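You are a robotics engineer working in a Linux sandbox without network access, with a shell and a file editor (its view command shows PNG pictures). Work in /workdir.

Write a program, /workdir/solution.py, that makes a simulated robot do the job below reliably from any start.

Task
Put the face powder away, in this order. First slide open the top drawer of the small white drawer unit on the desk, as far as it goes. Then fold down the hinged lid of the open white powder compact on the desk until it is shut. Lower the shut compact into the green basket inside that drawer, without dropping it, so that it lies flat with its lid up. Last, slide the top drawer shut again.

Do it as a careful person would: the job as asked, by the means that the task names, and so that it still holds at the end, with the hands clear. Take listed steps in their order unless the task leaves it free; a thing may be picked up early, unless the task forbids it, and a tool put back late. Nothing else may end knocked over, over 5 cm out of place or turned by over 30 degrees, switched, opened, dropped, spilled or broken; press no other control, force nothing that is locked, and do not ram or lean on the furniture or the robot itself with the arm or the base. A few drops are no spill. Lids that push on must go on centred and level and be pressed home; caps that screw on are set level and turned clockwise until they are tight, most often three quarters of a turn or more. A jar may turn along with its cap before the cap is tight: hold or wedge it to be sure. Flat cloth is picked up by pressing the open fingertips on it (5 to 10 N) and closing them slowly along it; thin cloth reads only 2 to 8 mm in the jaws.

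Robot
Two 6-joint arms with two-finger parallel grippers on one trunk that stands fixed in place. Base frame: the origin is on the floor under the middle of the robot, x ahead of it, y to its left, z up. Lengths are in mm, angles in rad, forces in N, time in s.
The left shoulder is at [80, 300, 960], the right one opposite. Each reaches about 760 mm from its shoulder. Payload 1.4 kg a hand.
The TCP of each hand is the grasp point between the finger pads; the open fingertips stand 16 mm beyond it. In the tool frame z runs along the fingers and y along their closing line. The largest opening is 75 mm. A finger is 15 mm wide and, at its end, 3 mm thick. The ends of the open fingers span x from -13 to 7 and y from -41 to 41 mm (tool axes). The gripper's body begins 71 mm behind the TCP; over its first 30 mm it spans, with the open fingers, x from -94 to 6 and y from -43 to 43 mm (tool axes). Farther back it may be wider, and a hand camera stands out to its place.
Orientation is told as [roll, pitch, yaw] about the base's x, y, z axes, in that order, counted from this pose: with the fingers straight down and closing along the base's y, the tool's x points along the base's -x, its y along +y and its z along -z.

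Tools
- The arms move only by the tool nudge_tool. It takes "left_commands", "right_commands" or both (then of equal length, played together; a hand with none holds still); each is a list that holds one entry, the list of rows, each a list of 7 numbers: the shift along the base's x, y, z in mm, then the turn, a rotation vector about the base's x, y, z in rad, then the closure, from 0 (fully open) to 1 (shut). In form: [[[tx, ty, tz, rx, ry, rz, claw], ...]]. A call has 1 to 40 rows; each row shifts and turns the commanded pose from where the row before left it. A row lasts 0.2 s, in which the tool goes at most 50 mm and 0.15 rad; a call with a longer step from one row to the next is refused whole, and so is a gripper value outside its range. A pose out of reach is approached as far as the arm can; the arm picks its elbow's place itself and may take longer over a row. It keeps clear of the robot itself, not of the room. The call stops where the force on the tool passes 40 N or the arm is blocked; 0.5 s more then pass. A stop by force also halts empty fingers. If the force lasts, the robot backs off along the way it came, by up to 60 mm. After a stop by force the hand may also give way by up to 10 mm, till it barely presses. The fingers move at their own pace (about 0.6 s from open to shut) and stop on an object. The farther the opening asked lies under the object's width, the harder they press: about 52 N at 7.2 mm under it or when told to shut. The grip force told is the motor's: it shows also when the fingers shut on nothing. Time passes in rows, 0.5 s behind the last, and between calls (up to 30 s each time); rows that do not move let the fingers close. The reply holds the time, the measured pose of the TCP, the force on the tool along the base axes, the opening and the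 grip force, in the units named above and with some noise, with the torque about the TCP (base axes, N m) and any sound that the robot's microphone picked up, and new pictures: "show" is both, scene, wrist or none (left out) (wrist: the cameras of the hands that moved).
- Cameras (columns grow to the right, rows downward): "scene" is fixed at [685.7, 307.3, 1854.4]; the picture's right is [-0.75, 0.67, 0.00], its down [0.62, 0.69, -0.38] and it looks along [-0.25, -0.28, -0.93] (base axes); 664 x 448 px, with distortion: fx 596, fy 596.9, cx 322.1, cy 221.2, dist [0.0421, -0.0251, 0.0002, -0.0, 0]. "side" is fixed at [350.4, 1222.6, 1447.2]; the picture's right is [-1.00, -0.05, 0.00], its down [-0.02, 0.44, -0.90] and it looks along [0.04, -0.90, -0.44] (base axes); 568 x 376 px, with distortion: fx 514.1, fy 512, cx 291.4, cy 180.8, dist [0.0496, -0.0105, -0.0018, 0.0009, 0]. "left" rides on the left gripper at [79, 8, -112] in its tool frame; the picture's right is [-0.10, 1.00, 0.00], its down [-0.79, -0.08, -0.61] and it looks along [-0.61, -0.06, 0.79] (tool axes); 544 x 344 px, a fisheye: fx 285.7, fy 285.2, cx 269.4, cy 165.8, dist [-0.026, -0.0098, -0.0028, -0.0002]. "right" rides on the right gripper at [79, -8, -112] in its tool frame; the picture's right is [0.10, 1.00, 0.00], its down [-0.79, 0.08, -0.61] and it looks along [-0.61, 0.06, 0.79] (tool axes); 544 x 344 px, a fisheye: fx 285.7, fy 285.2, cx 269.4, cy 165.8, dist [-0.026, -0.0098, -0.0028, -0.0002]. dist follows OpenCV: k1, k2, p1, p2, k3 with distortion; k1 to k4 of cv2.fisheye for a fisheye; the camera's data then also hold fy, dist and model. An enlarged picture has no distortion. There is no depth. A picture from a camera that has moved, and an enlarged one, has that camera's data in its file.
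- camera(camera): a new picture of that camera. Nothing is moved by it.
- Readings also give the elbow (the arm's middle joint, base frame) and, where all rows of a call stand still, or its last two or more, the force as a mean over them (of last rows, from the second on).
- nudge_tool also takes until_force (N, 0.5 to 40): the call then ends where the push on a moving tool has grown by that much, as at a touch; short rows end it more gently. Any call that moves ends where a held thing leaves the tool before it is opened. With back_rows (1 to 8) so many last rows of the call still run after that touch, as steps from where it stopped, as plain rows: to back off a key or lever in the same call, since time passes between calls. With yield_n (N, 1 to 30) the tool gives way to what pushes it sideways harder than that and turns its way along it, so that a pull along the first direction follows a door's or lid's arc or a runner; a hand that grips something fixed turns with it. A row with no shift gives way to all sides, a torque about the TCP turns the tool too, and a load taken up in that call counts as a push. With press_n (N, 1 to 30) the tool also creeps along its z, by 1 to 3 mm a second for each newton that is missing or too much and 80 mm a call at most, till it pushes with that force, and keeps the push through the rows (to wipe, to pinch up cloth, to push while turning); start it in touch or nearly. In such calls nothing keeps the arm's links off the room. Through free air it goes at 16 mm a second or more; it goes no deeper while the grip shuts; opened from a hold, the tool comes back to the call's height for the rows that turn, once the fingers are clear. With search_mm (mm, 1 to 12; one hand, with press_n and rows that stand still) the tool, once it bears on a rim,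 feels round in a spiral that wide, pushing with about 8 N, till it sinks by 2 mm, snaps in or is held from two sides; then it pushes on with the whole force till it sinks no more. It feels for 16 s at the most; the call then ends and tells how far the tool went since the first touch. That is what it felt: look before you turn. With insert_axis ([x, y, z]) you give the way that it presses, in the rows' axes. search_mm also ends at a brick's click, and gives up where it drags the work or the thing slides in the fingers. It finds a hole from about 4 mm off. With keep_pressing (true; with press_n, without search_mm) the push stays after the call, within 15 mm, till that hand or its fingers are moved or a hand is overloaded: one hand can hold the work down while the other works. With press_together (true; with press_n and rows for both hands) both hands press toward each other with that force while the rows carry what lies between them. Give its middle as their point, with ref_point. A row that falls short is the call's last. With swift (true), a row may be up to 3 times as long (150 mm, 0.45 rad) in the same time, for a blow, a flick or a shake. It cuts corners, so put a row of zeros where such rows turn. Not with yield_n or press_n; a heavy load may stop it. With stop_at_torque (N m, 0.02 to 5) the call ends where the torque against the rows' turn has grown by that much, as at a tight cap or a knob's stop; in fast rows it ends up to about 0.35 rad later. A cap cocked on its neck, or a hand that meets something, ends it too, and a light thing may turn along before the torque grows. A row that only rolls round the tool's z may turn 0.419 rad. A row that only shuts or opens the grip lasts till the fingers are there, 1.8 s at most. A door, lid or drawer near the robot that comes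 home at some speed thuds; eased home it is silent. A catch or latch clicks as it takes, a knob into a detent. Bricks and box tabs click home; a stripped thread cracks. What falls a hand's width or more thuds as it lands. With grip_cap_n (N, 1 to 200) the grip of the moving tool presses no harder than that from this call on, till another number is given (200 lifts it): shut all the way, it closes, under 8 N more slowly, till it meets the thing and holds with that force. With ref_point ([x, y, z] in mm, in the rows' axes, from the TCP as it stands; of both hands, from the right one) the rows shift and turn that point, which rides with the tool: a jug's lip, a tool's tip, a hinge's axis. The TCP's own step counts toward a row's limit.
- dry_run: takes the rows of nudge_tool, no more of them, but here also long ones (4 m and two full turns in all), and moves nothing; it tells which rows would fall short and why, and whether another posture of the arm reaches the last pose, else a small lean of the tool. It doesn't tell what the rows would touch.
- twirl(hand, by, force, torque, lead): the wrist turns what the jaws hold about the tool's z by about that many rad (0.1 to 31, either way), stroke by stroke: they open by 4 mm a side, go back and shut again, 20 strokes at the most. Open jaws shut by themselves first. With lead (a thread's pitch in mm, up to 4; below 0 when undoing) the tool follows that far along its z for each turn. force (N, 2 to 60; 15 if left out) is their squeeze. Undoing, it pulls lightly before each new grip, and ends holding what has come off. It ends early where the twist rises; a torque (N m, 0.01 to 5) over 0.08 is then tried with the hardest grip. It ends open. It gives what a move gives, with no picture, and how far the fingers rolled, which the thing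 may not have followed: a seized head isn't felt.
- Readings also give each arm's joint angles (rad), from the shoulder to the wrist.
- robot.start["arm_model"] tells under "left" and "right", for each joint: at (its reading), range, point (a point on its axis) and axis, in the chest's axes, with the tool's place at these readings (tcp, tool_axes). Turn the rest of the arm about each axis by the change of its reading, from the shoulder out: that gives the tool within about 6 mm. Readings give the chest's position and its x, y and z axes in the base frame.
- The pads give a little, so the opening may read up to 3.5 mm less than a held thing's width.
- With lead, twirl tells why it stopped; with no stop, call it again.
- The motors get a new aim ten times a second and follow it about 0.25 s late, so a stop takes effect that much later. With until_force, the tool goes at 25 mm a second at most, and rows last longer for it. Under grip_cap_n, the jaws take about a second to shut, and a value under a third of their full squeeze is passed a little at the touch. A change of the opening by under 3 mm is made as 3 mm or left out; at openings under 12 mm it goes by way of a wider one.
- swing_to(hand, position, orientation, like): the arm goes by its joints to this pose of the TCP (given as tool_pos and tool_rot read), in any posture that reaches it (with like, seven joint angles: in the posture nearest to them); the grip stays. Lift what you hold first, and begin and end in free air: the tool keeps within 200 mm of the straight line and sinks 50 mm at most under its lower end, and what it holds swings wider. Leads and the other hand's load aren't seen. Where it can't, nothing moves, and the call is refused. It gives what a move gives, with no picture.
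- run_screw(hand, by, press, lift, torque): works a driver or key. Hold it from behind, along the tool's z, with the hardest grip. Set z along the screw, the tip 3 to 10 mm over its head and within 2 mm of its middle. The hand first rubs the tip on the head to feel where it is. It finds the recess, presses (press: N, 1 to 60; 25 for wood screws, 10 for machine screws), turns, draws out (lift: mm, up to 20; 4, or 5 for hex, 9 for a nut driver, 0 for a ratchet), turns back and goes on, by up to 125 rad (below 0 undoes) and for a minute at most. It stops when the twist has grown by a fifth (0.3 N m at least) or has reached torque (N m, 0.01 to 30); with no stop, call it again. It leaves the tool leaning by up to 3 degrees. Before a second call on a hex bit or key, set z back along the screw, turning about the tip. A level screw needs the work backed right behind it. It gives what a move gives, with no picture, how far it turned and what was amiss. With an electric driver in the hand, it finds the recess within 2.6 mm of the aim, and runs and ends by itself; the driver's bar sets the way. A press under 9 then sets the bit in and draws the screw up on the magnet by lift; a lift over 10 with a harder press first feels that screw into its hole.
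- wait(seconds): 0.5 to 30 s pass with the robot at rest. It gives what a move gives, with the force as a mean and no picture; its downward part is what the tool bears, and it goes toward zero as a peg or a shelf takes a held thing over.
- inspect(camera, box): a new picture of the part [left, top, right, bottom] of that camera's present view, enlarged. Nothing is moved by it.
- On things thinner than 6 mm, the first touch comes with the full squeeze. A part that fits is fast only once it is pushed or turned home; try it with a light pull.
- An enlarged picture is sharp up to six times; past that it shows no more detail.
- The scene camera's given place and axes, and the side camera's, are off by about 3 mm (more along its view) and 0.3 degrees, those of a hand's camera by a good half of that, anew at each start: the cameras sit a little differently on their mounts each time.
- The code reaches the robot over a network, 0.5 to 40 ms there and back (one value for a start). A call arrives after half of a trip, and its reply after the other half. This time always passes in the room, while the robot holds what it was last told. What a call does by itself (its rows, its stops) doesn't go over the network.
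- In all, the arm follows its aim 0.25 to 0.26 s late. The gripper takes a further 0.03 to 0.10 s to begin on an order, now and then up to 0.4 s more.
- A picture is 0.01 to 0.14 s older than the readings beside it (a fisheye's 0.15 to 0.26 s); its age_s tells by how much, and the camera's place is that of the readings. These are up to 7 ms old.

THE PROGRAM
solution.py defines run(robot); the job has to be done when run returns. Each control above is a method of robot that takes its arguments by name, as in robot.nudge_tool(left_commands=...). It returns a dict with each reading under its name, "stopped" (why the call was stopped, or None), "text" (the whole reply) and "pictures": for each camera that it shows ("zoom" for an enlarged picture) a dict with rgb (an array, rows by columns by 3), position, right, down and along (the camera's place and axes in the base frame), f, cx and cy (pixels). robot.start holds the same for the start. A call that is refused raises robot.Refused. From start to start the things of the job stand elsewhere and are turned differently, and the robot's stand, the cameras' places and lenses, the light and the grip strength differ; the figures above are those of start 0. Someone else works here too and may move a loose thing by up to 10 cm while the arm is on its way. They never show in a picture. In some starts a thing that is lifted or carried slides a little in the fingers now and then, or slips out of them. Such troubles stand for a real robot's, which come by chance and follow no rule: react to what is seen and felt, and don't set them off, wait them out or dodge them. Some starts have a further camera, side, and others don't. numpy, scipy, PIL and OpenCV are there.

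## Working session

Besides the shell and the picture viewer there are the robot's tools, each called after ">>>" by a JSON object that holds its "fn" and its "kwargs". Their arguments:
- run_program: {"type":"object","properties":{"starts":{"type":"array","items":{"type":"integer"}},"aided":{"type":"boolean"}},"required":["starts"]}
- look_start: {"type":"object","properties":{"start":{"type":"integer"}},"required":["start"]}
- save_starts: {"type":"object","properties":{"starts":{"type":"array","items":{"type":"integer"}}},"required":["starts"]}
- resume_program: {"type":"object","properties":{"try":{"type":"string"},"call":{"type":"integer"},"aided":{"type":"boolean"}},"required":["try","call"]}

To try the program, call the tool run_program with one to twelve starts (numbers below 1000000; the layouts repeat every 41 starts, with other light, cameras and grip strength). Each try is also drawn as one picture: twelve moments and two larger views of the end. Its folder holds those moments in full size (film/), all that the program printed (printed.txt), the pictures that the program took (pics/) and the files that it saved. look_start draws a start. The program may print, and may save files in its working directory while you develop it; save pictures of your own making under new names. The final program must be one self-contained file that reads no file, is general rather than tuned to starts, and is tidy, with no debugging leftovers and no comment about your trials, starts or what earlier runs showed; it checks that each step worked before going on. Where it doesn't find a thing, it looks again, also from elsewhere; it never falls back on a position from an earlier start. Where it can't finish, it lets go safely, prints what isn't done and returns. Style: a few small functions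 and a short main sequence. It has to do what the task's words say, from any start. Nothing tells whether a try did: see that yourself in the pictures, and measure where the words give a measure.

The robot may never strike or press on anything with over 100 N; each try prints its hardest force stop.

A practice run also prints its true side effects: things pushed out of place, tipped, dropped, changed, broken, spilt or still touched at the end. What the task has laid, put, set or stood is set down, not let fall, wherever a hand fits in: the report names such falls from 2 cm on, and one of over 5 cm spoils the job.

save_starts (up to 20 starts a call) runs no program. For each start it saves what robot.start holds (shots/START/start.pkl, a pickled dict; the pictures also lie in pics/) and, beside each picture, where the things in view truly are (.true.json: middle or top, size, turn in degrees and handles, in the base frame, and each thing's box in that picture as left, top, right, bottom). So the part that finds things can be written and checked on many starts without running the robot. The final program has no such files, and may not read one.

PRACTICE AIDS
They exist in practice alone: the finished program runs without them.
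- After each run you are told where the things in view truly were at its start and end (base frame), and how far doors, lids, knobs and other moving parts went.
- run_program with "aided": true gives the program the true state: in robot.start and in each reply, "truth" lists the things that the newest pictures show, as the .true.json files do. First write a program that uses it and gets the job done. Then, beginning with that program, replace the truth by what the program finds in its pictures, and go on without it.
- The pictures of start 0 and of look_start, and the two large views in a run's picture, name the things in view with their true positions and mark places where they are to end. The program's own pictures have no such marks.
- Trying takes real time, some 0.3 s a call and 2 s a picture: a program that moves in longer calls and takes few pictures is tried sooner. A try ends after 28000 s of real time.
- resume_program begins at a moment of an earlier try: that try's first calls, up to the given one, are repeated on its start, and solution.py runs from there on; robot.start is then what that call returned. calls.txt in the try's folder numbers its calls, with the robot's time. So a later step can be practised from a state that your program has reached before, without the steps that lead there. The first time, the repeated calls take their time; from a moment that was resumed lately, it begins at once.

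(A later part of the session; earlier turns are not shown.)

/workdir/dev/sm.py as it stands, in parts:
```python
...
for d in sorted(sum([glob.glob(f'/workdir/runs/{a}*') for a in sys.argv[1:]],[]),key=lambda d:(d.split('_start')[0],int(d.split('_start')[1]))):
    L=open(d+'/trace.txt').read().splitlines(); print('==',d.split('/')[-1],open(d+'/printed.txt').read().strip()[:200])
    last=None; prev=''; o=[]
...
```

>>> {"fn": "run_program", "kwargs": {"starts": [45,48,53,54,55,56,57,58], "aided": true}}

```text
start 45: the program ran to its end; ended at 227 s after 141 calls; force stops 0; side effects: none; picture: runs/019_start45/film.png
truly, at the start (base frame, mm): face drawer middle [815.0, -320.0, 939.0], slid to 0.0 (shut 0.0, open 320.0); setting powder compact lid middle [425.0, 269.0, 758.0], turned to 100.0 degrees (shut 0.0, open 125.0); setting powder compact middle [392.0, 251.0, 724.0], turned -61.0 degrees; green basket middle [792.0, -243.0, 948.0], turned -152.0 degrees; champagne-cased red lipstick middle [571.0, -210.0, 772.0], turned -144.0 degrees; lilac-cased currant lipstick middle [570.0, -212.0, 752.0], turned -136.0 degrees; champagne-cased red lipstick cap middle [594.0, -240.0, 771.0], turned -144.0 degrees; clear-capped coral lipstick cap middle [552.0, -172.0, 756.0], turned 49.0 degrees; clear-capped coral lipstick bullet middle [552.0, -172.0, 757.0], slid to 33.0 (shut -1.0, open 34.0); navy-cased mocha lipstick cap middle [480.0, -128.0, 740.0], turned -152.0 degrees; clear-capped coral lipstick sleeve middle [567.0, -184.0, 759.0], turned to 810.0 degrees (shut 0.0, open 810.0); clear-capped coral lipstick middle [580.0, -195.0, 761.0], turned 49.0 degrees; lilac-cased currant lipstick cap middle [596.0, -239.0, 752.0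], turned -136.0 degrees; pink-cased rose lipstick cap middle [434.0, -85.0, 760.0], turned -141.0 degrees; copper lip gloss middle [570.0, -189.0, 738.0], turned -138.0 degrees; navy-cased mocha lipstick middle [465.0, -98.0, 740.0], turned -152.0 degrees
truly, at the end (base frame, mm): face drawer middle [815.0, -320.0, 939.0], slid to -0.0 (shut 0.0, open 320.0); setting powder compact lid middle [799.0, -237.0, 932.0], turned to -0.0 degrees (shut 0.0, open 125.0); setting powder compact middle [799.0, -237.0, 926.0], turned -140.0 degrees; green basket middle [794.0, -244.0, 948.0], turned -152.0 degrees; mulberry lip cream middle [651.0, -60.0, 783.0], turned -138.0 degrees; gold-cased chestnut lipstick middle [614.0, -91.0, 757.0], turned -138.0 degrees; mauve-cased crimson lipstick middle [579.0, -143.0, 758.0], turned -137.0 degrees; black-cased berry liquid lipstick middle [612.0, -144.0, 756.0], turned -139.0 degrees; coral lip gloss middle [647.0, -103.0, 757.0], turned -141.0 degrees; mulberry lip cream cap middle [664.0, -75.0, 778.0], turned -138.0 degrees; gold-cased chestnut lipstick cap middle [641.0, -122.0, 757.0], turned -138.0 degrees; gold-capped cinnamon lipstick middle [639.0, -65.0, 757.0], turned -141.0 degrees; lip drawer middle [589.0, -94.0, 747.0], slid to 320.0 (shut 0.0, open 320.0); lip balm tube cap middle [550.0, -32.0, 763.0], turned -142.0 degrees; rust lip liner cap middle [529.0, -83.0, 754.0], turned -111.0 degrees; gold-capped cinnamon lipstick cap middle [668.0, -100.0, 757.0], turned -141.0 degrees
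truly, parts that move: face drawer slides from 0 (shut) to 320 (open) mm: 0 at the start, 0 to 320 on the way, -0 at the end; setting powder compact lid turns from 0 (shut) to 125 (open) degrees: 100 at the start, -0 to 100 on the way, -0 at the end; clear-capped coral lipstick bullet slides from -1 (shut) to 34 (open) mm: 33 at the start, 33 to 33 on the way, 33 at the end; clear-capped coral lipstick sleeve turns from 0 (shut) to 810 (open) degrees: 810 at the start, 810 to 810 on the way, 810 at the end; clear-capped dusky pink lipstick sleeve turns from 0 (shut) to 540 (open) degrees: 270 at the start, 270 to 270 on the way, 270 at the end; clear-capped dusky pink lipstick bullet slides from -1 (shut) to 23 (open) mm: 11 at the start, 11 to 11 on the way, 11 at the end; lip drawer slides from 0 (shut) to 320 (open) mm: 320 at the start, 320 to 320 on the way, 320 at the end; contour palette lid turns from 0 (shut) to 125 (open) degrees: -0 at the start, -0 to -0 on the way, -0 at the end

start 48: the program ran to its end; ended at 302 s after 190 calls; force stops 0; side effects: none; picture: runs/019_start48/film.png
truly, at the start (base frame, mm): face drawer middle [886.0, -249.0, 939.0], slid to 0.0 (shut 0.0, open 320.0); setting powder compact lid middle [548.0, 213.0, 758.0], turned to 100.0 degrees (shut 0.0, open 125.0); setting powder compact middle [565.0, 245.0, 724.0], turned 152.0 degrees; green basket middle [856.0, -168.0, 948.0], turned -147.0 degrees; bronze-cased brown lipstick middle [518.0, 63.0, 739.0], turned 136.0 degrees; rose lip tint middle [593.0, 97.0, 751.0], turned -140.0 degrees; nude liquid lipstick middle [523.0, 45.0, 755.0], turned 162.0 degrees; bronze-cased brown lipstick cap middle [497.0, 41.0, 739.0], turned 136.0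 degrees; champagne-cased red lipstick middle [642.0, -140.0, 772.0], turned -144.0 degrees; brick red lip lacquer middle [586.0, 74.0, 749.0], turned -137.0 degrees; pale pink lip gloss middle [616.0, 94.0, 759.0], turned -141.0 degrees; champagne-cased red lipstick cap middle [665.0, -169.0, 771.0], turned -144.0 degrees; lilac-cased currant lipstick middle [641.0, -142.0, 752.0], turned -136.0 degrees; navy-cased mocha lipstick cap middle [551.0, -57.0, 740.0], turned -152.0 degrees; clear lip gloss middle [649.0, 131.0, 752.0], turned -138.0 degrees; yellow lip oil middle [634.0, 98.0, 755.0], turned -145.0 degrees
truly, at the end (base frame, mm): face drawer middle [886.0, -249.0, 939.0], slid to -0.0 (shut 0.0, open 320.0); setting powder compact lid middle [851.0, -168.0, 932.0], turned to -0.0 degrees (shut 0.0, open 125.0); setting powder compact middle [851.0, -168.0, 926.0], turned 132.0 degrees; green basket middle [849.0, -172.0, 948.0], turned -145.0 degrees; mulberry lip cream middle [722.0, 11.0, 783.0], turned -138.0 degrees; gold-cased chestnut lipstick middle [685.0, -21.0, 757.0], turned -138.0 degrees; mauve-cased crimson lipstick middle [650.0, -72.0, 758.0], turned -137.0 degrees; lip balm tube cap middle [620.0, 39.0, 763.0], turned -142.0 degrees; black-cased berry liquid lipstick middle [682.0, -73.0, 756.0], turned -139.0 degrees; coral lip gloss middle [718.0, -33.0, 757.0], turned -141.0 degrees; gold-capped cinnamon lipstick middle [710.0, 5.0, 757.0], turned -141.0 degrees; lip drawer middle [659.0, -23.0, 747.0], slid to 320.0 (shut 0.0, open 320.0); gold-cased chestnut lipstick cap middle [712.0, -52.0, 757.0], turned -138.0 degrees; rust lip liner cap middle [599.0, -12.0, 754.0], turned -111.0 degrees; pale pink lip gloss cap middle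 [633.0, 74.0, 759.0], turned -141.0 degrees; mulberry lip cream cap middle [735.0, -4.0, 778.0], turned -138.0 degrees
truly, parts that move: face drawer slides from 0 (shut) to 320 (open) mm: 0 at the start, 0 to 320 on the way, -0 at the end; setting powder compact lid turns from 0 (shut) to 125 (open) degrees: 100 at the start, -0 to 100 on the way, -0 at the end; clear-capped coral lipstick bullet slides from -1 (shut) to 34 (open) mm: 33 at the start, 33 to 33 on the way, 33 at the end; clear-capped coral lipstick sleeve turns from 0 (shut) to 810 (open) degrees: 810 at the start, 810 to 810 on the way, 810 at the end; clear-capped dusky pink lipstick sleeve turns from 0 (shut) to 540 (open) degrees: 270 at the start, 270 to 270 on the way, 270 at the end; clear-capped dusky pink lipstick bullet slides from -1 (shut) to 23 (open) mm: 11 at the start, 11 to 11 on the way, 11 at the end; lip drawer slides from 0 (shut) to 320 (open) mm: 320 at the start, 320 to 320 on the way, 320 at the end; foundation pump slides from 0 (shut) to 5 (open) mm: -0 at the start, -0 to -0 on the way, -0 at the end

start 53: the program ran to its end; ended at 250 s after 157 calls; force stops 1, the hardest at 40 N; side effects: none; picture: runs/019_start53/film.png
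truly, at the start (base frame, mm): face drawer middle [815.0, -249.0, 939.0], slid to 0.0 (shut 0.0, open 320.0); setting powder compact lid middle [468.0, 407.0, 758.0], turned to 100.0 degrees (shut 0.0, open 125.0); setting powder compact middle [431.0, 411.0, 724.0], turned -95.0 degrees; champagne-cased red lipstick middle [571.0, -140.0, 772.0], turned -144.0 degrees; champagne-cased red lipstick cap middle [594.0, -169.0, 771.0], turned -144.0 degrees; rose lip tint middle [523.0, 97.0, 751.0], turned -140.0 degrees; lilac-cased currant lipstick middle [570.0, -142.0, 752.0], turned -136.0 degrees; lilac-cased currant lipstick cap middle [596.0, -168.0, 752.0], turned -136.0 degrees; clear lip gloss middle [579.0, 131.0, 752.0], turned -138.0 degrees; pale pink lip gloss middle [546.0, 94.0, 759.0], turned -141.0 degrees; mini lip gloss middle [518.0, 87.0, 738.0], turned -136.0 degrees; yellow lip oil middle [564.0, 98.0, 755.0], turned -145.0 degrees; bronze-cased brown lipstick middle [448.0, 63.0, 739.0], turned 136.0 degrees; peach shimmer lip gloss middle [594.0, 129.0, 764.0], turned -138.0 degrees; clear-capped coral lipstick sleeve middle [567.0, -114.0, 759.0], turned to 810.0 degrees (shut 0.0, open 810.0); white basket middle [629.0, 361.0, 748.0], turned -132.0 degrees
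truly, at the end (base frame, mm): face drawer middle [815.0, -249.0, 939.0], slid to -0.0 (shut 0.0, open 320.0); setting powder compact lid middle [770.0, -156.0, 932.0], turned to -0.0 degrees (shut 0.0, open 125.0); setting powder compact middle [770.0, -156.0, 926.0], turned -156.0 degrees; green basket middle [777.0, -160.0, 948.0], turned 112.0 degrees; mulberry lip cream middle [651.0, 11.0, 783.0], turned -138.0 degrees; gold-cased chestnut lipstick middle [614.0, -21.0, 757.0], turned -138.0 degrees; mauve-cased crimson lipstick middle [579.0, -72.0, 758.0], turned -137.0 degrees; black-cased berry liquid lipstick middle [612.0, -73.0, 756.0], turned -139.0 degrees; coral lip gloss middle [647.0, -33.0, 757.0], turned -141.0 degrees; lip balm tube cap middle [550.0, 39.0, 763.0], turned -142.0 degrees; gold-capped cinnamon lipstick middle [639.0, 5.0, 757.0], turned -141.0 degrees; gold-cased chestnut lipstick cap middle [641.0, -52.0, 757.0], turned -138.0 degrees; lip drawer middle [589.0, -23.0, 747.0], slid to 320.0 (shut 0.0, open 320.0); rust lip liner cap middle [529.0, -12.0, 754.0], turned -111.0 degrees; mulberry lip cream cap middle [664.0, -4.0, 778.0], turned -138.0 degrees; clear-capped dusky pink lipstick cap middle [523.0, 6.0, 758.0], turned -117.0 degrees
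truly, parts that move: face drawer slides from 0 (shut) to 320 (open) mm: 0 at the start, 0 to 320 on the way, -0 at the end; setting powder compact lid turns from 0 (shut) to 125 (open) degrees: 100 at the start, -0 to 100 on the way, -0 at the end; clear-capped coral lipstick sleeve turns from 0 (shut) to 810 (open) degrees: 810 at the start, 810 to 810 on the way, 810 at the end; clear-capped coral lipstick bullet slides from -1 (shut) to 34 (open) mm: 33 at the start, 33 to 33 on the way, 33 at the end; clear-capped dusky pink lipstick sleeve turns from 0 (shut) to 540 (open) degrees: 270 at the start, 270 to 270 on the way, 270 at the end; clear-capped dusky pink lipstick bullet slides from -1 (shut) to 23 (open) mm: 11 at the start, 11 to 11 on the way, 11 at the end; lip drawer slides from 0 (shut) to 320 (open) mm: 320 at the start, 320 to 320 on the way, 320 at the end; blush compact lid turns from 0 (shut) to 125 (open) degrees: -0 at the start, -0 to -0 on the way, -0 at the end

start 54: the program ran to its end; ended at 308 s after 187 calls; force stops 0; side effects: none; picture: runs/019_start54/film.png
truly, at the start (base frame, mm): face drawer middle [815.0, -320.0, 939.0], slid to 0.0 (shut 0.0, open 320.0); setting powder compact lid middle [344.0, 233.0, 758.0], turned to 100.0 degrees (shut 0.0, open 125.0); setting powder compact middle [316.0, 258.0, 724.0], turned -132.0 degrees; green basket middle [730.0, -288.0, 948.0], turned -54.0 degrees; champagne-cased red lipstick middle [571.0, -210.0, 772.0], turned -144.0 degrees; lilac-cased currant lipstick middle [570.0, -212.0, 752.0], turned -136.0 degrees; champagne-cased red lipstick cap middle [594.0, -240.0, 771.0], turned -144.0 degrees; clear-capped coral lipstick cap middle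 [552.0, -172.0, 756.0], turned 49.0 degrees; clear-capped coral lipstick bullet middle [552.0, -172.0, 757.0], slid to 33.0 (shut -1.0, open 34.0); navy-cased mocha lipstick cap middle [480.0, -128.0, 740.0], turned -152.0 degrees; clear-capped coral lipstick sleeve middle [567.0, -184.0, 759.0], turned to 810.0 degrees (shut 0.0, open 810.0); clear-capped coral lipstick middle [580.0, -195.0, 761.0], turned 49.0 degrees; lilac-cased currant lipstick cap middle [596.0, -239.0, 752.0], turned -136.0 degrees; pink-cased rose lipstick cap middle [434.0, -85.0, 760.0], turned -141.0 degrees; navy-cased mocha lipstick middle [465.0, -98.0, 740.0], turned -152.0 degrees; red liquid lipstick middle [590.0, -181.0, 754.0], turned -137.0 degrees
truly, at the end (base frame, mm): face drawer middle [815.0, -320.0, 939.0], slid to -0.0 (shut 0.0, open 320.0); setting powder compact lid middle [730.0, -291.0, 932.0], turned to -0.0 degrees (shut 0.0, open 125.0); setting powder compact middle [730.0, -291.0, 926.0], turned -140.0 degrees; green basket middle [730.0, -290.0, 948.0], turned -53.0 degrees; mulberry lip cream middle [651.0, -60.0, 783.0], turned -138.0 degrees; gold-cased chestnut lipstick middle [614.0, -91.0, 757.0], turned -138.0 degrees; mauve-cased crimson lipstick middle [579.0, -143.0, 758.0], turned -137.0 degrees; coral lip gloss middle [647.0, -103.0, 757.0], turned -141.0 degrees; black-cased berry liquid lipstick middle [612.0, -144.0, 756.0], turned -139.0 degrees; mulberry lip cream cap middle [664.0, -75.0, 778.0], turned -138.0 degrees; gold-capped cinnamon lipstick middle [639.0, -65.0, 757.0], turned -141.0 degrees; gold-cased chestnut lipstick cap middle [641.0, -122.0, 757.0], turned -138.0 degrees; lip balm tube cap middle [550.0, -32.0, 763.0],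 turned -142.0 degrees; lip drawer middle [589.0, -94.0, 747.0], slid to 320.0 (shut 0.0, open 320.0); pale pink lip gloss cap middle [562.0, 3.0, 759.0], turned -141.0 degrees; rust lip liner cap middle [529.0, -83.0, 754.0], turned -111.0 degrees
truly, parts that move: face drawer slides from 0 (shut) to 320 (open) mm: 0 at the start, 0 to 320 on the way, -0 at the end; setting powder compact lid turns from 0 (shut) to 125 (open) degrees: 100 at the start, -0 to 100 on the way, -0 at the end; clear-capped coral lipstick bullet slides from -1 (shut) to 34 (open) mm: 33 at the start, 33 to 33 on the way, 33 at the end; clear-capped coral lipstick sleeve turns from 0 (shut) to 810 (open) degrees: 810 at the start, 810 to 810 on the way, 810 at the end; clear-capped dusky pink lipstick sleeve turns from 0 (shut) to 540 (open) degrees: 270 at the start, 270 to 270 on the way, 270 at the end; clear-capped dusky pink lipstick bullet slides from -1 (shut) to 23 (open) mm: 11 at the start, 11 to 11 on the way, 11 at the end; lip drawer slides from 0 (shut) to 320 (open) mm: 320 at the start, 320 to 320 on the way, 320 at the end; green eyeshadow palette lid turns from 0 (shut) to 125 (open) degrees: -0 at the start, -0 to -0 on the way, -0 at the end

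start 55: the program ran to its end; ended at 238 s after 142 calls; force stops 0; side effects: none; picture: runs/019_start55/film.png
truly, at the start (base frame, mm): face drawer middle [850.0, -285.0, 939.0], slid to 0.0 (shut 0.0, open 320.0); setting powder compact lid middle [397.0, 350.0, 758.0], turned to 100.0 degrees (shut 0.0, open 125.0); setting powder compact middle [426.0, 327.0, 724.0], turned 50.0 degrees; green basket middle [808.0, -213.0, 948.0], turned -160.0 degrees; champagne-cased red lipstick middle [607.0, -175.0, 772.0], turned -144.0 degrees; champagne-cased red lipstick cap middle [629.0, -204.0, 771.0], turned -144.0 degrees; lilac-cased currant lipstick middle [605.0, -177.0, 752.0], turned -136.0 degrees; navy-cased mocha lipstick cap middle [516.0, -92.0, 740.0], turned -152.0 degrees; clear-capped coral lipstick cap middle [588.0, -137.0, 756.0], turned 49.0 degrees; clear-capped coral lipstick bullet middle [587.0, -136.0, 757.0], slid to 33.0 (shut -1.0, open 34.0); clear-capped coral lipstick sleeve middle [602.0, -149.0, 759.0], turned to 810.0 degrees (shut 0.0, open 810.0); lilac-cased currant lipstick cap middle [631.0, -204.0, 752.0], turned -136.0 degrees; clear-capped coral lipstick middle [615.0, -160.0, 761.0], turned 49.0 degrees; pink-cased rose lipstick cap middle [469.0, -49.0, 760.0], turned -141.0 degrees; navy-cased mocha lipstick middle [500.0, -63.0, 740.0], turned -152.0 degrees; copper lip gloss cap middle [620.0, -170.0, 738.0], turned -138.0 degrees
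truly, at the end (base frame, mm): face drawer middle [850.0, -285.0, 939.0], slid to -0.0 (shut 0.0, open 320.0); setting powder compact lid middle [801.0, -198.0, 932.0], turned to -0.0 degrees (shut 0.0, open 125.0); setting powder compact middle [801.0, -198.0, 926.0], turned -14.0 degrees; green basket middle [796.0, -211.0, 948.0], turned -158.0 degrees; mulberry lip cream middle [686.0, -25.0, 783.0], turned -138.0 degrees; gold-cased chestnut lipstick middle [649.0, -56.0, 757.0], turned -138.0 degrees; lip balm tube cap middle [585.0, 3.0, 763.0], turned -142.0 degrees; mauve-cased crimson lipstick middle [615.0, -108.0, 758.0], turned -137.0 degrees; black-cased berry liquid lipstick middle [647.0, -109.0, 756.0], turned -139.0 degrees; rust lip liner cap middle [564.0, -47.0, 754.0], turned -111.0 degrees; clear-capped dusky pink lipstick cap middle [558.0, -30.0, 758.0], turned -117.0 degrees; coral lip gloss middle [683.0, -68.0, 757.0], turned -141.0 degrees; lip drawer middle [624.0, -58.0, 747.0], slid to 320.0 (shut 0.0, open 320.0); gold-capped cinnamon lipstick middle [675.0, -30.0, 757.0], turned -141.0 degrees; pale pink lip gloss cap middle [597.0, 38.0, 759.0], turned -141.0 degrees; gold-cased chestnut lipstick cap middle [677.0, -87.0, 757.0], turned -138.0 degrees
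truly, parts that move: face drawer slides from 0 (shut) to 320 (open) mm: 0 at the start, 0 to 320 on the way, -0 at the end; setting powder compact lid turns from 0 (shut) to 125 (open) degrees: 100 at the start, 0 to 100 on the way, -0 at the end; clear-capped coral lipstick bullet slides from -1 (shut) to 34 (open) mm: 33 at the start, 33 to 33 on the way, 33 at the end; clear-capped coral lipstick sleeve turns from 0 (shut) to 810 (open) degrees: 810 at the start, 810 to 810 on the way, 810 at the end; clear-capped dusky pink lipstick sleeve turns from 0 (shut) to 540 (open) degrees: 270 at the start, 270 to 270 on the way, 270 at the end; clear-capped dusky pink lipstick bullet slides from -1 (shut) to 23 (open) mm: 11 at the start, 11 to 11 on the way, 11 at the end; lip drawer slides from 0 (shut) to 320 (open) mm: 320 at the start, 320 to 320 on the way, 320 at the end; blush compact lid turns from 0 (shut) to 125 (open) degrees: -0 at the start, -0 to -0 on the way, -0 at the end

start 56: the program ran to its end; ended at 245 s after 152 calls; force stops 0; side effects: none; picture: runs/019_start56/film.png
truly, at the start (base frame, mm): face drawer middle [815.0, -320.0, 939.0], slid to 0.0 (shut 0.0, open 320.0); setting powder compact lid middle [408.0, 204.0, 758.0], turned to 100.0 degrees (shut 0.0, open 125.0); setting powder compact middle [429.0, 173.0, 724.0], turned 33.0 degrees; green basket middle [767.0, -255.0, 948.0], turned -130.0 degrees; champagne-cased red lipstick middle [571.0, -210.0, 772.0], turned -144.0 degrees; lilac-cased currant lipstick middle [570.0, -212.0, 752.0], turned -136.0 degrees; champagne-cased red lipstick cap middle [594.0, -240.0, 771.0], turned -144.0 degrees; clear-capped coral lipstick cap middle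 [552.0, -172.0, 756.0], turned 49.0 degrees; navy-cased mocha lipstick cap middle [480.0, -128.0, 740.0], turned -152.0 degrees; clear-capped coral lipstick bullet middle [552.0, -172.0, 757.0], slid to 33.0 (shut -1.0, open 34.0); clear-capped coral lipstick sleeve middle [567.0, -184.0, 759.0], turned to 810.0 degrees (shut 0.0, open 810.0); clear-capped coral lipstick middle [580.0, -195.0, 761.0], turned 49.0 degrees; lilac-cased currant lipstick cap middle [596.0, -239.0, 752.0], turned -136.0 degrees; pink-cased rose lipstick cap middle [434.0, -85.0, 760.0], turned -141.0 degrees; copper lip gloss middle [570.0, -189.0, 738.0], turned -138.0 degrees; navy-cased mocha lipstick middle [465.0, -98.0, 740.0], turned -152.0 degrees
truly, at the end (base frame, mm): face drawer middle [815.0, -320.0, 939.0], slid to -0.0 (shut 0.0, open 320.0); setting powder compact lid middle [749.0, -242.0, 932.0], turned to -0.0 degrees (shut 0.0, open 125.0); setting powder compact middle [749.0, -242.0, 926.0], turned -39.0 degrees; green basket middle [767.0, -255.0, 948.0], turned -130.0 degrees; mulberry lip cream middle [651.0, -60.0, 783.0], turned -138.0 degrees; gold-cased chestnut lipstick middle [614.0, -91.0, 757.0], turned -138.0 degrees; coral lip gloss middle [647.0, -103.0, 757.0], turned -141.0 degrees; mauve-cased crimson lipstick middle [579.0, -143.0, 758.0], turned -137.0 degrees; black-cased berry liquid lipstick middle [612.0, -144.0, 756.0], turned -139.0 degrees; gold-capped cinnamon lipstick middle [639.0, -65.0, 757.0], turned -141.0 degrees; mulberry lip cream cap middle [664.0, -75.0, 778.0], turned -138.0 degrees; gold-cased chestnut lipstick cap middle [641.0, -122.0, 757.0], turned -138.0 degrees; lip balm tube cap middle [550.0, -32.0, 763.0], turned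 -142.0 degrees; lip drawer middle [589.0, -94.0, 747.0], slid to 320.0 (shut 0.0, open 320.0); pale pink lip gloss cap middle [562.0, 3.0, 759.0], turned -141.0 degrees; rust lip liner cap middle [529.0, -83.0, 754.0], turned -111.0 degrees
truly, parts that move: face drawer slides from 0 (shut) to 320 (open) mm: 0 at the start, 0 to 320 on the way, -0 at the end; setting powder compact lid turns from 0 (shut) to 125 (open) degrees: 100 at the start, -0 to 100 on the way, -0 at the end; clear-capped coral lipstick bullet slides from -1 (shut) to 34 (open) mm: 33 at the start, 33 to 33 on the way, 33 at the end; clear-capped coral lipstick sleeve turns from 0 (shut) to 810 (open) degrees: 810 at the start, 810 to 810 on the way, 810 at the end; clear-capped dusky pink lipstick sleeve turns from 0 (shut) to 540 (open) degrees: 270 at the start, 270 to 270 on the way, 270 at the end; clear-capped dusky pink lipstick bullet slides from -1 (shut) to 23 (open) mm: 11 at the start, 11 to 11 on the way, 11 at the end; lip drawer slides from 0 (shut) to 320 (open) mm: 320 at the start, 320 to 320 on the way, 320 at the end; contour palette lid turns from 0 (shut) to 125 (open) degrees: -0 at the start, -0 to -0 on the way, -0 at the end

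start 57: the program ran to its end; ended at 310 s after 186 calls; force stops 0; side effects: none; picture: runs/019_start57/film.png
truly, at the start (base frame, mm): face drawer middle [850.0, -285.0, 939.0], slid to 0.0 (shut 0.0, open 320.0); setting powder compact lid middle [427.0, 358.0, 758.0], turned to 100.0 degrees (shut 0.0, open 125.0); setting powder compact middle [461.0, 342.0, 724.0], turned 65.0 degrees; green basket middle [783.0, -252.0, 948.0], turned 102.0 degrees; champagne-cased red lipstick middle [607.0, -175.0, 772.0], turned -144.0 degrees; champagne-cased red lipstick cap middle [629.0, -204.0, 771.0], turned -144.0 degrees; lilac-cased currant lipstick middle [605.0, -177.0, 752.0], turned -136.0 degrees; navy-cased mocha lipstick cap middle [516.0, -92.0, 740.0], turned -152.0 degrees; clear-capped coral lipstick cap middle [588.0, -137.0, 756.0], turned 49.0 degrees; clear-capped coral lipstick bullet middle [587.0, -136.0, 757.0], slid to 33.0 (shut -1.0, open 34.0); clear-capped coral lipstick sleeve middle [602.0, -149.0, 759.0], turned to 810.0 degrees (shut 0.0, open 810.0); lilac-cased currant lipstick cap middle [631.0, -204.0, 752.0], turned -136.0 degrees; clear-capped coral lipstick middle [615.0, -160.0, 761.0], turned 49.0 degrees; pink-cased rose lipstick cap middle [469.0, -49.0, 760.0], turned -141.0 degrees; navy-cased mocha lipstick middle [500.0, -63.0, 740.0], turned -152.0 degrees; copper lip gloss cap middle [620.0, -170.0, 738.0], turned -138.0 degrees
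truly, at the end (base frame, mm): face drawer middle [850.0, -285.0, 939.0], slid to -0.0 (shut 0.0, open 320.0); setting powder compact lid middle [782.0, -257.0, 932.0], turned to -0.0 degrees (shut 0.0, open 125.0); setting powder compact middle [782.0, -257.0, 926.0], turned -61.0 degrees; green basket middle [786.0, -250.0, 948.0], turned 103.0 degrees; mulberry lip cream middle [686.0, -25.0, 783.0], turned -138.0 degrees; gold-cased chestnut lipstick middle [649.0, -56.0, 757.0], turned -138.0 degrees; coral lip gloss middle [683.0, -68.0, 757.0], turned -141.0 degrees; mulberry lip cream cap middle [699.0, -39.0, 778.0], turned -138.0 degrees; gold-capped cinnamon lipstick middle [675.0, -30.0, 757.0], turned -141.0 degrees; black-cased berry liquid lipstick middle [647.0, -109.0, 756.0], turned -139.0 degrees; mauve-cased crimson lipstick middle [615.0, -108.0, 758.0], turned -137.0 degrees; gold-cased chestnut lipstick cap middle [677.0, -87.0, 757.0], turned -138.0 degrees; lip balm tube cap middle [585.0, 3.0, 763.0], turned -142.0 degrees; lip drawer middle [624.0, -58.0, 747.0], slid to 320.0 (shut 0.0, open 320.0); pale pink lip gloss cap middle [597.0, 38.0, 759.0], turned -141.0 degrees; black-cased brown lip cream middle [695.0, -20.0, 757.0], turned -134.0 degrees
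truly, parts that move: face drawer slides from 0 (shut) to 320 (open) mm: 0 at the start, 0 to 320 on the way, -0 at the end; setting powder compact lid turns from 0 (shut) to 125 (open) degrees: 100 at the start, -0 to 100 on the way, -0 at the end; clear-capped coral lipstick bullet slides from -1 (shut) to 34 (open) mm: 33 at the start, 33 to 33 on the way, 33 at the end; clear-capped coral lipstick sleeve turns from 0 (shut) to 810 (open) degrees: 810 at the start, 810 to 810 on the way, 810 at the end; clear-capped dusky pink lipstick sleeve turns from 0 (shut) to 540 (open) degrees: 270 at the start, 270 to 270 on the way, 270 at the end; clear-capped dusky pink lipstick bullet slides from -1 (shut) to 23 (open) mm: 11 at the start, 11 to 11 on the way, 11 at the end; lip drawer slides from 0 (shut) to 320 (open) mm: 320 at the start, 320 to 320 on the way, 320 at the end; green eyeshadow palette lid turns from 0 (shut) to 125 (open) degrees: -0 at the start, -0 to -0 on the way, -0 at the end

start 58: the program ran to its end; ended at 295 s after 170 calls; force stops 1, the hardest at 40 N; side effects: none; picture: runs/019_start58/film.png
truly, at the start (base frame, mm): face drawer middle [815.0, -320.0, 939.0], slid to 0.0 (shut 0.0, open 320.0); setting powder compact lid middle [321.0, 235.0, 758.0], turned to 100.0 degrees (shut 0.0, open 125.0); setting powder compact middle [327.0, 198.0, 724.0], turned 9.0 degrees; green basket middle [759.0, -235.0, 948.0], turned 122.0 degrees; champagne-cased red lipstick middle [571.0, -210.0, 772.0], turned -144.0 degrees; lilac-cased currant lipstick middle [570.0, -212.0, 752.0], turned -136.0 degrees; champagne-cased red lipstick cap middle [594.0, -240.0, 771.0], turned -144.0 degrees; clear-capped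 coral lipstick cap middle [552.0, -172.0, 756.0], turned 49.0 degrees; clear-capped coral lipstick bullet middle [552.0, -172.0, 757.0], slid to 33.0 (shut -1.0, open 34.0); navy-cased mocha lipstick cap middle [480.0, -128.0, 740.0], turned -152.0 degrees; clear-capped coral lipstick sleeve middle [567.0, -184.0, 759.0], turned to 810.0 degrees (shut 0.0, open 810.0); clear-capped coral lipstick middle [580.0, -195.0, 761.0], turned 49.0 degrees; lilac-cased currant lipstick cap middle [596.0, -239.0, 752.0], turned -136.0 degrees; pink-cased rose lipstick cap middle [434.0, -85.0, 760.0], turned -141.0 degrees; copper lip gloss middle [570.0, -189.0, 738.0], turned -138.0 degrees; navy-cased mocha lipstick middle [465.0, -98.0, 740.0], turned -152.0 degrees
truly, at the end (base frame, mm): face drawer middle [815.0, -320.0, 939.0], slid to -0.0 (shut 0.0, open 320.0); setting powder compact lid middle [761.0, -231.0, 932.0], turned to -0.0 degrees (shut 0.0, open 125.0); setting powder compact middle [761.0, -231.0, 926.0], turned -55.0 degrees; green basket middle [761.0, -238.0, 948.0], turned 122.0 degrees; mulberry lip cream middle [651.0, -60.0, 783.0], turned -138.0 degrees; gold-cased chestnut lipstick middle [614.0, -91.0, 757.0], turned -138.0 degrees; lip balm tube cap middle [550.0, -32.0, 763.0], turned -142.0 degrees; mauve-cased crimson lipstick middle [579.0, -143.0, 758.0], turned -137.0 degrees; coral lip gloss middle [647.0, -103.0, 757.0], turned -141.0 degrees; gold-capped cinnamon lipstick middle [639.0, -65.0, 757.0], turned -141.0 degrees; black-cased berry liquid lipstick middle [612.0, -144.0, 756.0], turned -139.0 degrees; pale pink lip gloss cap middle [562.0, 3.0, 759.0], turned -141.0 degrees; lip drawer middle [589.0, -94.0, 747.0], slid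 to 320.0 (shut 0.0, open 320.0); rust lip liner cap middle [529.0, -83.0, 754.0], turned -111.0 degrees; clear-capped dusky pink lipstick cap middle [523.0, -65.0, 758.0], turned -117.0 degrees; gold-cased chestnut lipstick cap middle [641.0, -122.0, 757.0], turned -138.0 degrees
truly, parts that move: face drawer slides from 0 (shut) to 320 (open) mm: 0 at the start, 0 to 320 on the way, -0 at the end; setting powder compact lid turns from 0 (shut) to 125 (open) degrees: 100 at the start, -0 to 100 on the way, -0 at the end; clear-capped coral lipstick bullet slides from -1 (shut) to 34 (open) mm: 33 at the start, 33 to 33 on the way, 33 at the end; clear-capped coral lipstick sleeve turns from 0 (shut) to 810 (open) degrees: 810 at the start, 810 to 810 on the way, 810 at the end; clear-capped dusky pink lipstick sleeve turns from 0 (shut) to 540 (open) degrees: 270 at the start, 270 to 270 on the way, 270 at the end; clear-capped dusky pink lipstick bullet slides from -1 (shut) to 23 (open) mm: 11 at the start, 11 to 11 on the way, 11 at the end; green eyeshadow palette lid turns from 0 (shut) to 125 (open) degrees: -0 at the start, -0 to -0 on the way, -0 at the end; lip drawer slides from 0 (shut) to 320 (open) mm: 320 at the start, 320 to 320 on the way, 320 at the end
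```

```bash
cd /workdir; python3 dev/sm.py 019; for s in 53 58; do grep -B5 -A3 '!stopped' runs/019_start$s/trace.txt | cut -c1-150; done; grep -n "follow COMPACT" runs/019_start5[47]/trace.txt | cut -c1-130 | sed 's#runs/019_start##; s#/trace.txt##'
```

```text
== 019_start45 
  pinches 1 presses 1 picks 1 looks 3 minscore 0.95
  B[-226, 226, 0] between 6 open_drawer/find_handle and 38 find_basket/look_at | sB[558,-10,917]y28 s0.91 e1352 | nf18 | sC[577,-29,918]y131L0 s0.85 e307 | !137 shut_drawer/slide !heard: thud 
== 019_start48 
  pinches 2 presses 2 picks 1 looks 7 minscore 0.1
  B[-227, 226, 0] between 6 open_drawer/find_handle and 39 find_basket/look_at | sB[614,45,938]y32 s0.84 e832 | !88 fold_lid !left hand out of reach, approached as far as the arm can: row 1 (row  | nf6 | sB[616,47,933]y31 s0.87 e585 | nf11 | !152 lay_down/lower !left hand out of reach, approached as far as the arm can: row 1 (row  | sC[626,43,930]y40L0 s0.87 e360
== 019_start53 
  pinches 1 presses 1 picks 1 looks 4 minscore 0.95
  sB[547,74,925]y113 s0.96 e1380 | !85 press_lid !stopped in row 2 (left hand): the force on the tool passed its limit  | nf15 | sC[540,62,921]y115L0 s0.94 e470 | !152 shut_drawer/slide !heard: thud 
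== 019_start54 
  pinches 1 presses 1 picks 1 looks 13 minscore 0.23
  B[-227, 226, 0] between 6 open_drawer/find_handle and 38 find_basket/look_at | sB[538,-95,903]y39 s0.76 e592 | sB[508,-81,943]y127 s0.86 e566 | nf12 | !147 lay_down/lower !left hand out of reach, approached as far as the arm can: row 1 (row  | sC[506,-84,917]y130L0 s0.87 e334
== 019_start55 
  pinches 1 presses 1 picks 1 looks 4 minscore 0.94
  B[-226, 226, 0] between 6 open_drawer/find_handle and 38 find_basket/look_at | sB[574,2,931]y22 s0.89 e1039 | nf18 | B[-11, 1, 2] between 98 hover/glimpse and 117 lies_in_basket/look_at | sC[588,26,919]y-102L0 s0.86 e322 | !137 shut_drawer/slide !heard: thud 
== 019_start56 
  pinches 1 presses 1 picks 1 looks 4 minscore 0.93
  B[-227, 227, 1] between 6 open_drawer/find_handle and 39 find_basket/look_at | sB[544,-33,920]y50 s0.91 e1211 | nf16 | sC[535,-19,908]y-129L-0 s0.87 e334
== 019_start57 
  pinches 2 presses 1 picks 1 looks 8 minscore 0.28
  B[-226, 227, 0] between 6 open_drawer/find_handle and 38 find_basket/look_at | sB[524,-37,917]y100 s0.83 e539 | !97 fold_lid !stopped in row 4 (left hand): the held thing left the tool; the comma | nf6 | sB[555,-12,917]y103 s0.90 e990 | nf15 | sC[564,-41,914]y-151L-0 s0.89 e356 | !181 shut_drawer/slide !heard: thud 
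== 019_start58 
  pinches 1 presses 1 picks 1 looks 10 minscore 0.94
  B[-226, 227, 0] between 6 open_drawer/find_handle and 40 find_basket/look_at | sB[519,-4,934]y122 s0.89 e1010 | !96 press_lid !stopped in row 2 (left hand): the force on the tool passed its limit  | nf6 | sB[516,-14,930]y123 s0.92 e929 | nf5 | sC[537,-29,927]y-144L0 s0.87 e338 | !166 shut_drawer/slide !heard: thud 
 80 press_lid t136 d[-3,-1,-24] p[410,371,788] F[-1,0,1] g12  
 81 press_lid t138 d[-8,1,-38] p[404,371,752] F[0,0,2] g0  
 82 press_lid t139 d[0,0,-6] p[404,371,751] F[-2,0,7] g0  
 83 press_lid t140 d[0,0,-6] p[404,371,750] F[-3,0,10] g0  
 84 press_lid t141 d[0,0,-6] p[404,371,750] F[-4,0,14] g0  
 85 press_lid t142 d[0,0,-6] p[403,371,749] F[2,0,0] g0 !stopped in row 2 (left hand): the force on the tool passed its limit at 40 N (the readings ar
 86 press_lid t143 d[0,0,60] p[400,370,802] F[0,0,-1] g0  !stops so far: 1, the hardest at 40 N 
 87 press_lid t144 d[0,0,0] p[401,370,803] F[-1,0,-2] g75  !stops so far: 1, the hardest at 40 N 
 88 press_lid t145 d[0,0,0] p[401,370,803] F[2,0,-2] g75  !stops so far: 1, the hardest at 40 N  D320 C[417,367,724] y160 t0 L-0
 91 press_lid t169 d[-4,3,-2] p[399,296,773] F[-3,-2,2] g0  
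 92 press_lid t171 d[-1,-3,-22] p[399,295,754] F[1,0,2] g0  
 93 press_lid t172 d[0,0,-6] p[398,295,752] F[-3,0,6] g0  
 94 press_lid t173 d[0,0,-6] p[398,295,751] F[-3,0,10] g0  
 95 press_lid t174 d[0,0,-6] p[398,295,750] F[-4,1,14] g0  
 96 press_lid t175 d[0,0,-6] p[398,295,750] F[2,0,1] g0 !stopped in row 2 (left hand): the force on the tool passed its limit at 40 N (the readings ar
 97 press_lid t176 d[0,0,60] p[395,295,802] F[0,1,-3] g0  !stops so far: 1, the hardest at 40 N 
 98 press_lid t177 d[0,0,0] p[395,295,804] F[1,1,-2] g75  !stops so far: 1, the hardest at 40 N 
 99 press_lid t178 d[0,0,0] p[396,295,804] F[0,-1,-2] g75  !stops so far: 1, the hardest at 40 N  D320 C[404,305,724] y-131 t0 L-0 B[533,-8] y122
54:55:      = follow COMPACT [318,262,716] y137 L101 tilt[-1.4 -0.5] s0.88 e505
54:59:      = follow COMPACT [293,247,701] y123 L124 tilt[ -0.1 -13.1] s0.23 e2
54:91:      = follow COMPACT [277,184,722] y179 L102 tilt[-0.8 -2.2] s0.86 e427
54:95:      = follow COMPACT [282,185,715] y-179 L98 tilt[-0.8  1.5] s0.89 e481
54:99:      = follow COMPACT [288,186,720] y178 L88 tilt[-2.  -0.8] s0.88 e262
54:124:      = follow COMPACT [404,286,728] y161 L13 tilt[1.5 2.5] s0.85 e336
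54:137:      = follow COMPACT [391,255,712] y162 L-16 tilt[-1.8 -4. ] s0.64 e94
54:144:      = follow COMPACT [407,287,718] y161 L-0 tilt[ 1.2 -0.7] s0.98 e565
54:148:      = follow COMPACT [405,289,719] y161 L0 tilt[ 0.8 -0.7] s0.98 e542
54:154:      = follow COMPACT [403,289,720] y161 L0 tilt[ 0.8 -0.7] s0.91 e313
54:159:      = follow COMPACT [401,290,720] y162 L1 tilt[ 1.3 -0.9] s0.89 e237
57:55:      = follow COMPACT [463,339,718] y-26 L101 tilt[-0.6  2.8] s0.92 e569
57:59:      = follow COMPACT [507,347,738] y-39 L143 tilt[9.3 9.2] s0.28 e3
57:70:      = follow COMPACT [408,271,719] y-70 L100 tilt[-0.4  1.3] s0.93 e588
57:74:      = follow COMPACT [410,269,717] y-71 L101 tilt[0.  1.3] s0.94 e535
57:78:      = follow COMPACT [407,277,721] y-69 L96 tilt[-2.7  1.9] s0.96 e306
57:102:      = follow COMPACT [427,283,718] y-137 L26 tilt[0.8 3.9] s0.96 e512
57:108:      = follow COMPACT [431,286,715] y-136 L26 tilt[0.5 4.3] s0.95 e407
57:112:      = follow COMPACT [441,294,726] y-134 L18 tilt[-12.1  16.2] s0.92 e218
57:122:      = follow COMPACT [414,282,719] y-139 L15 tilt[-0.7  3.8] s0.88 e388
57:132:      = follow COMPACT [416,283,716] y-139 L-1 tilt[0.9 3.6] s0.91 e410
57:139:      = follow COMPACT [413,282,714] y-138 L1 tilt[1.4 0.7] s0.96 e510
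57:142:      = follow COMPACT [414,284,713] y-138 L1 tilt[0.8 1. ] s0.98 e548
57:146:      = follow COMPACT [413,286,714] y-134 L2 tilt[5.1 1.6] s0.97 e376
57:150:      = follow COMPACT [412,285,715] y-132 L2 tilt[5.3 0.9] s0.98 e303
```

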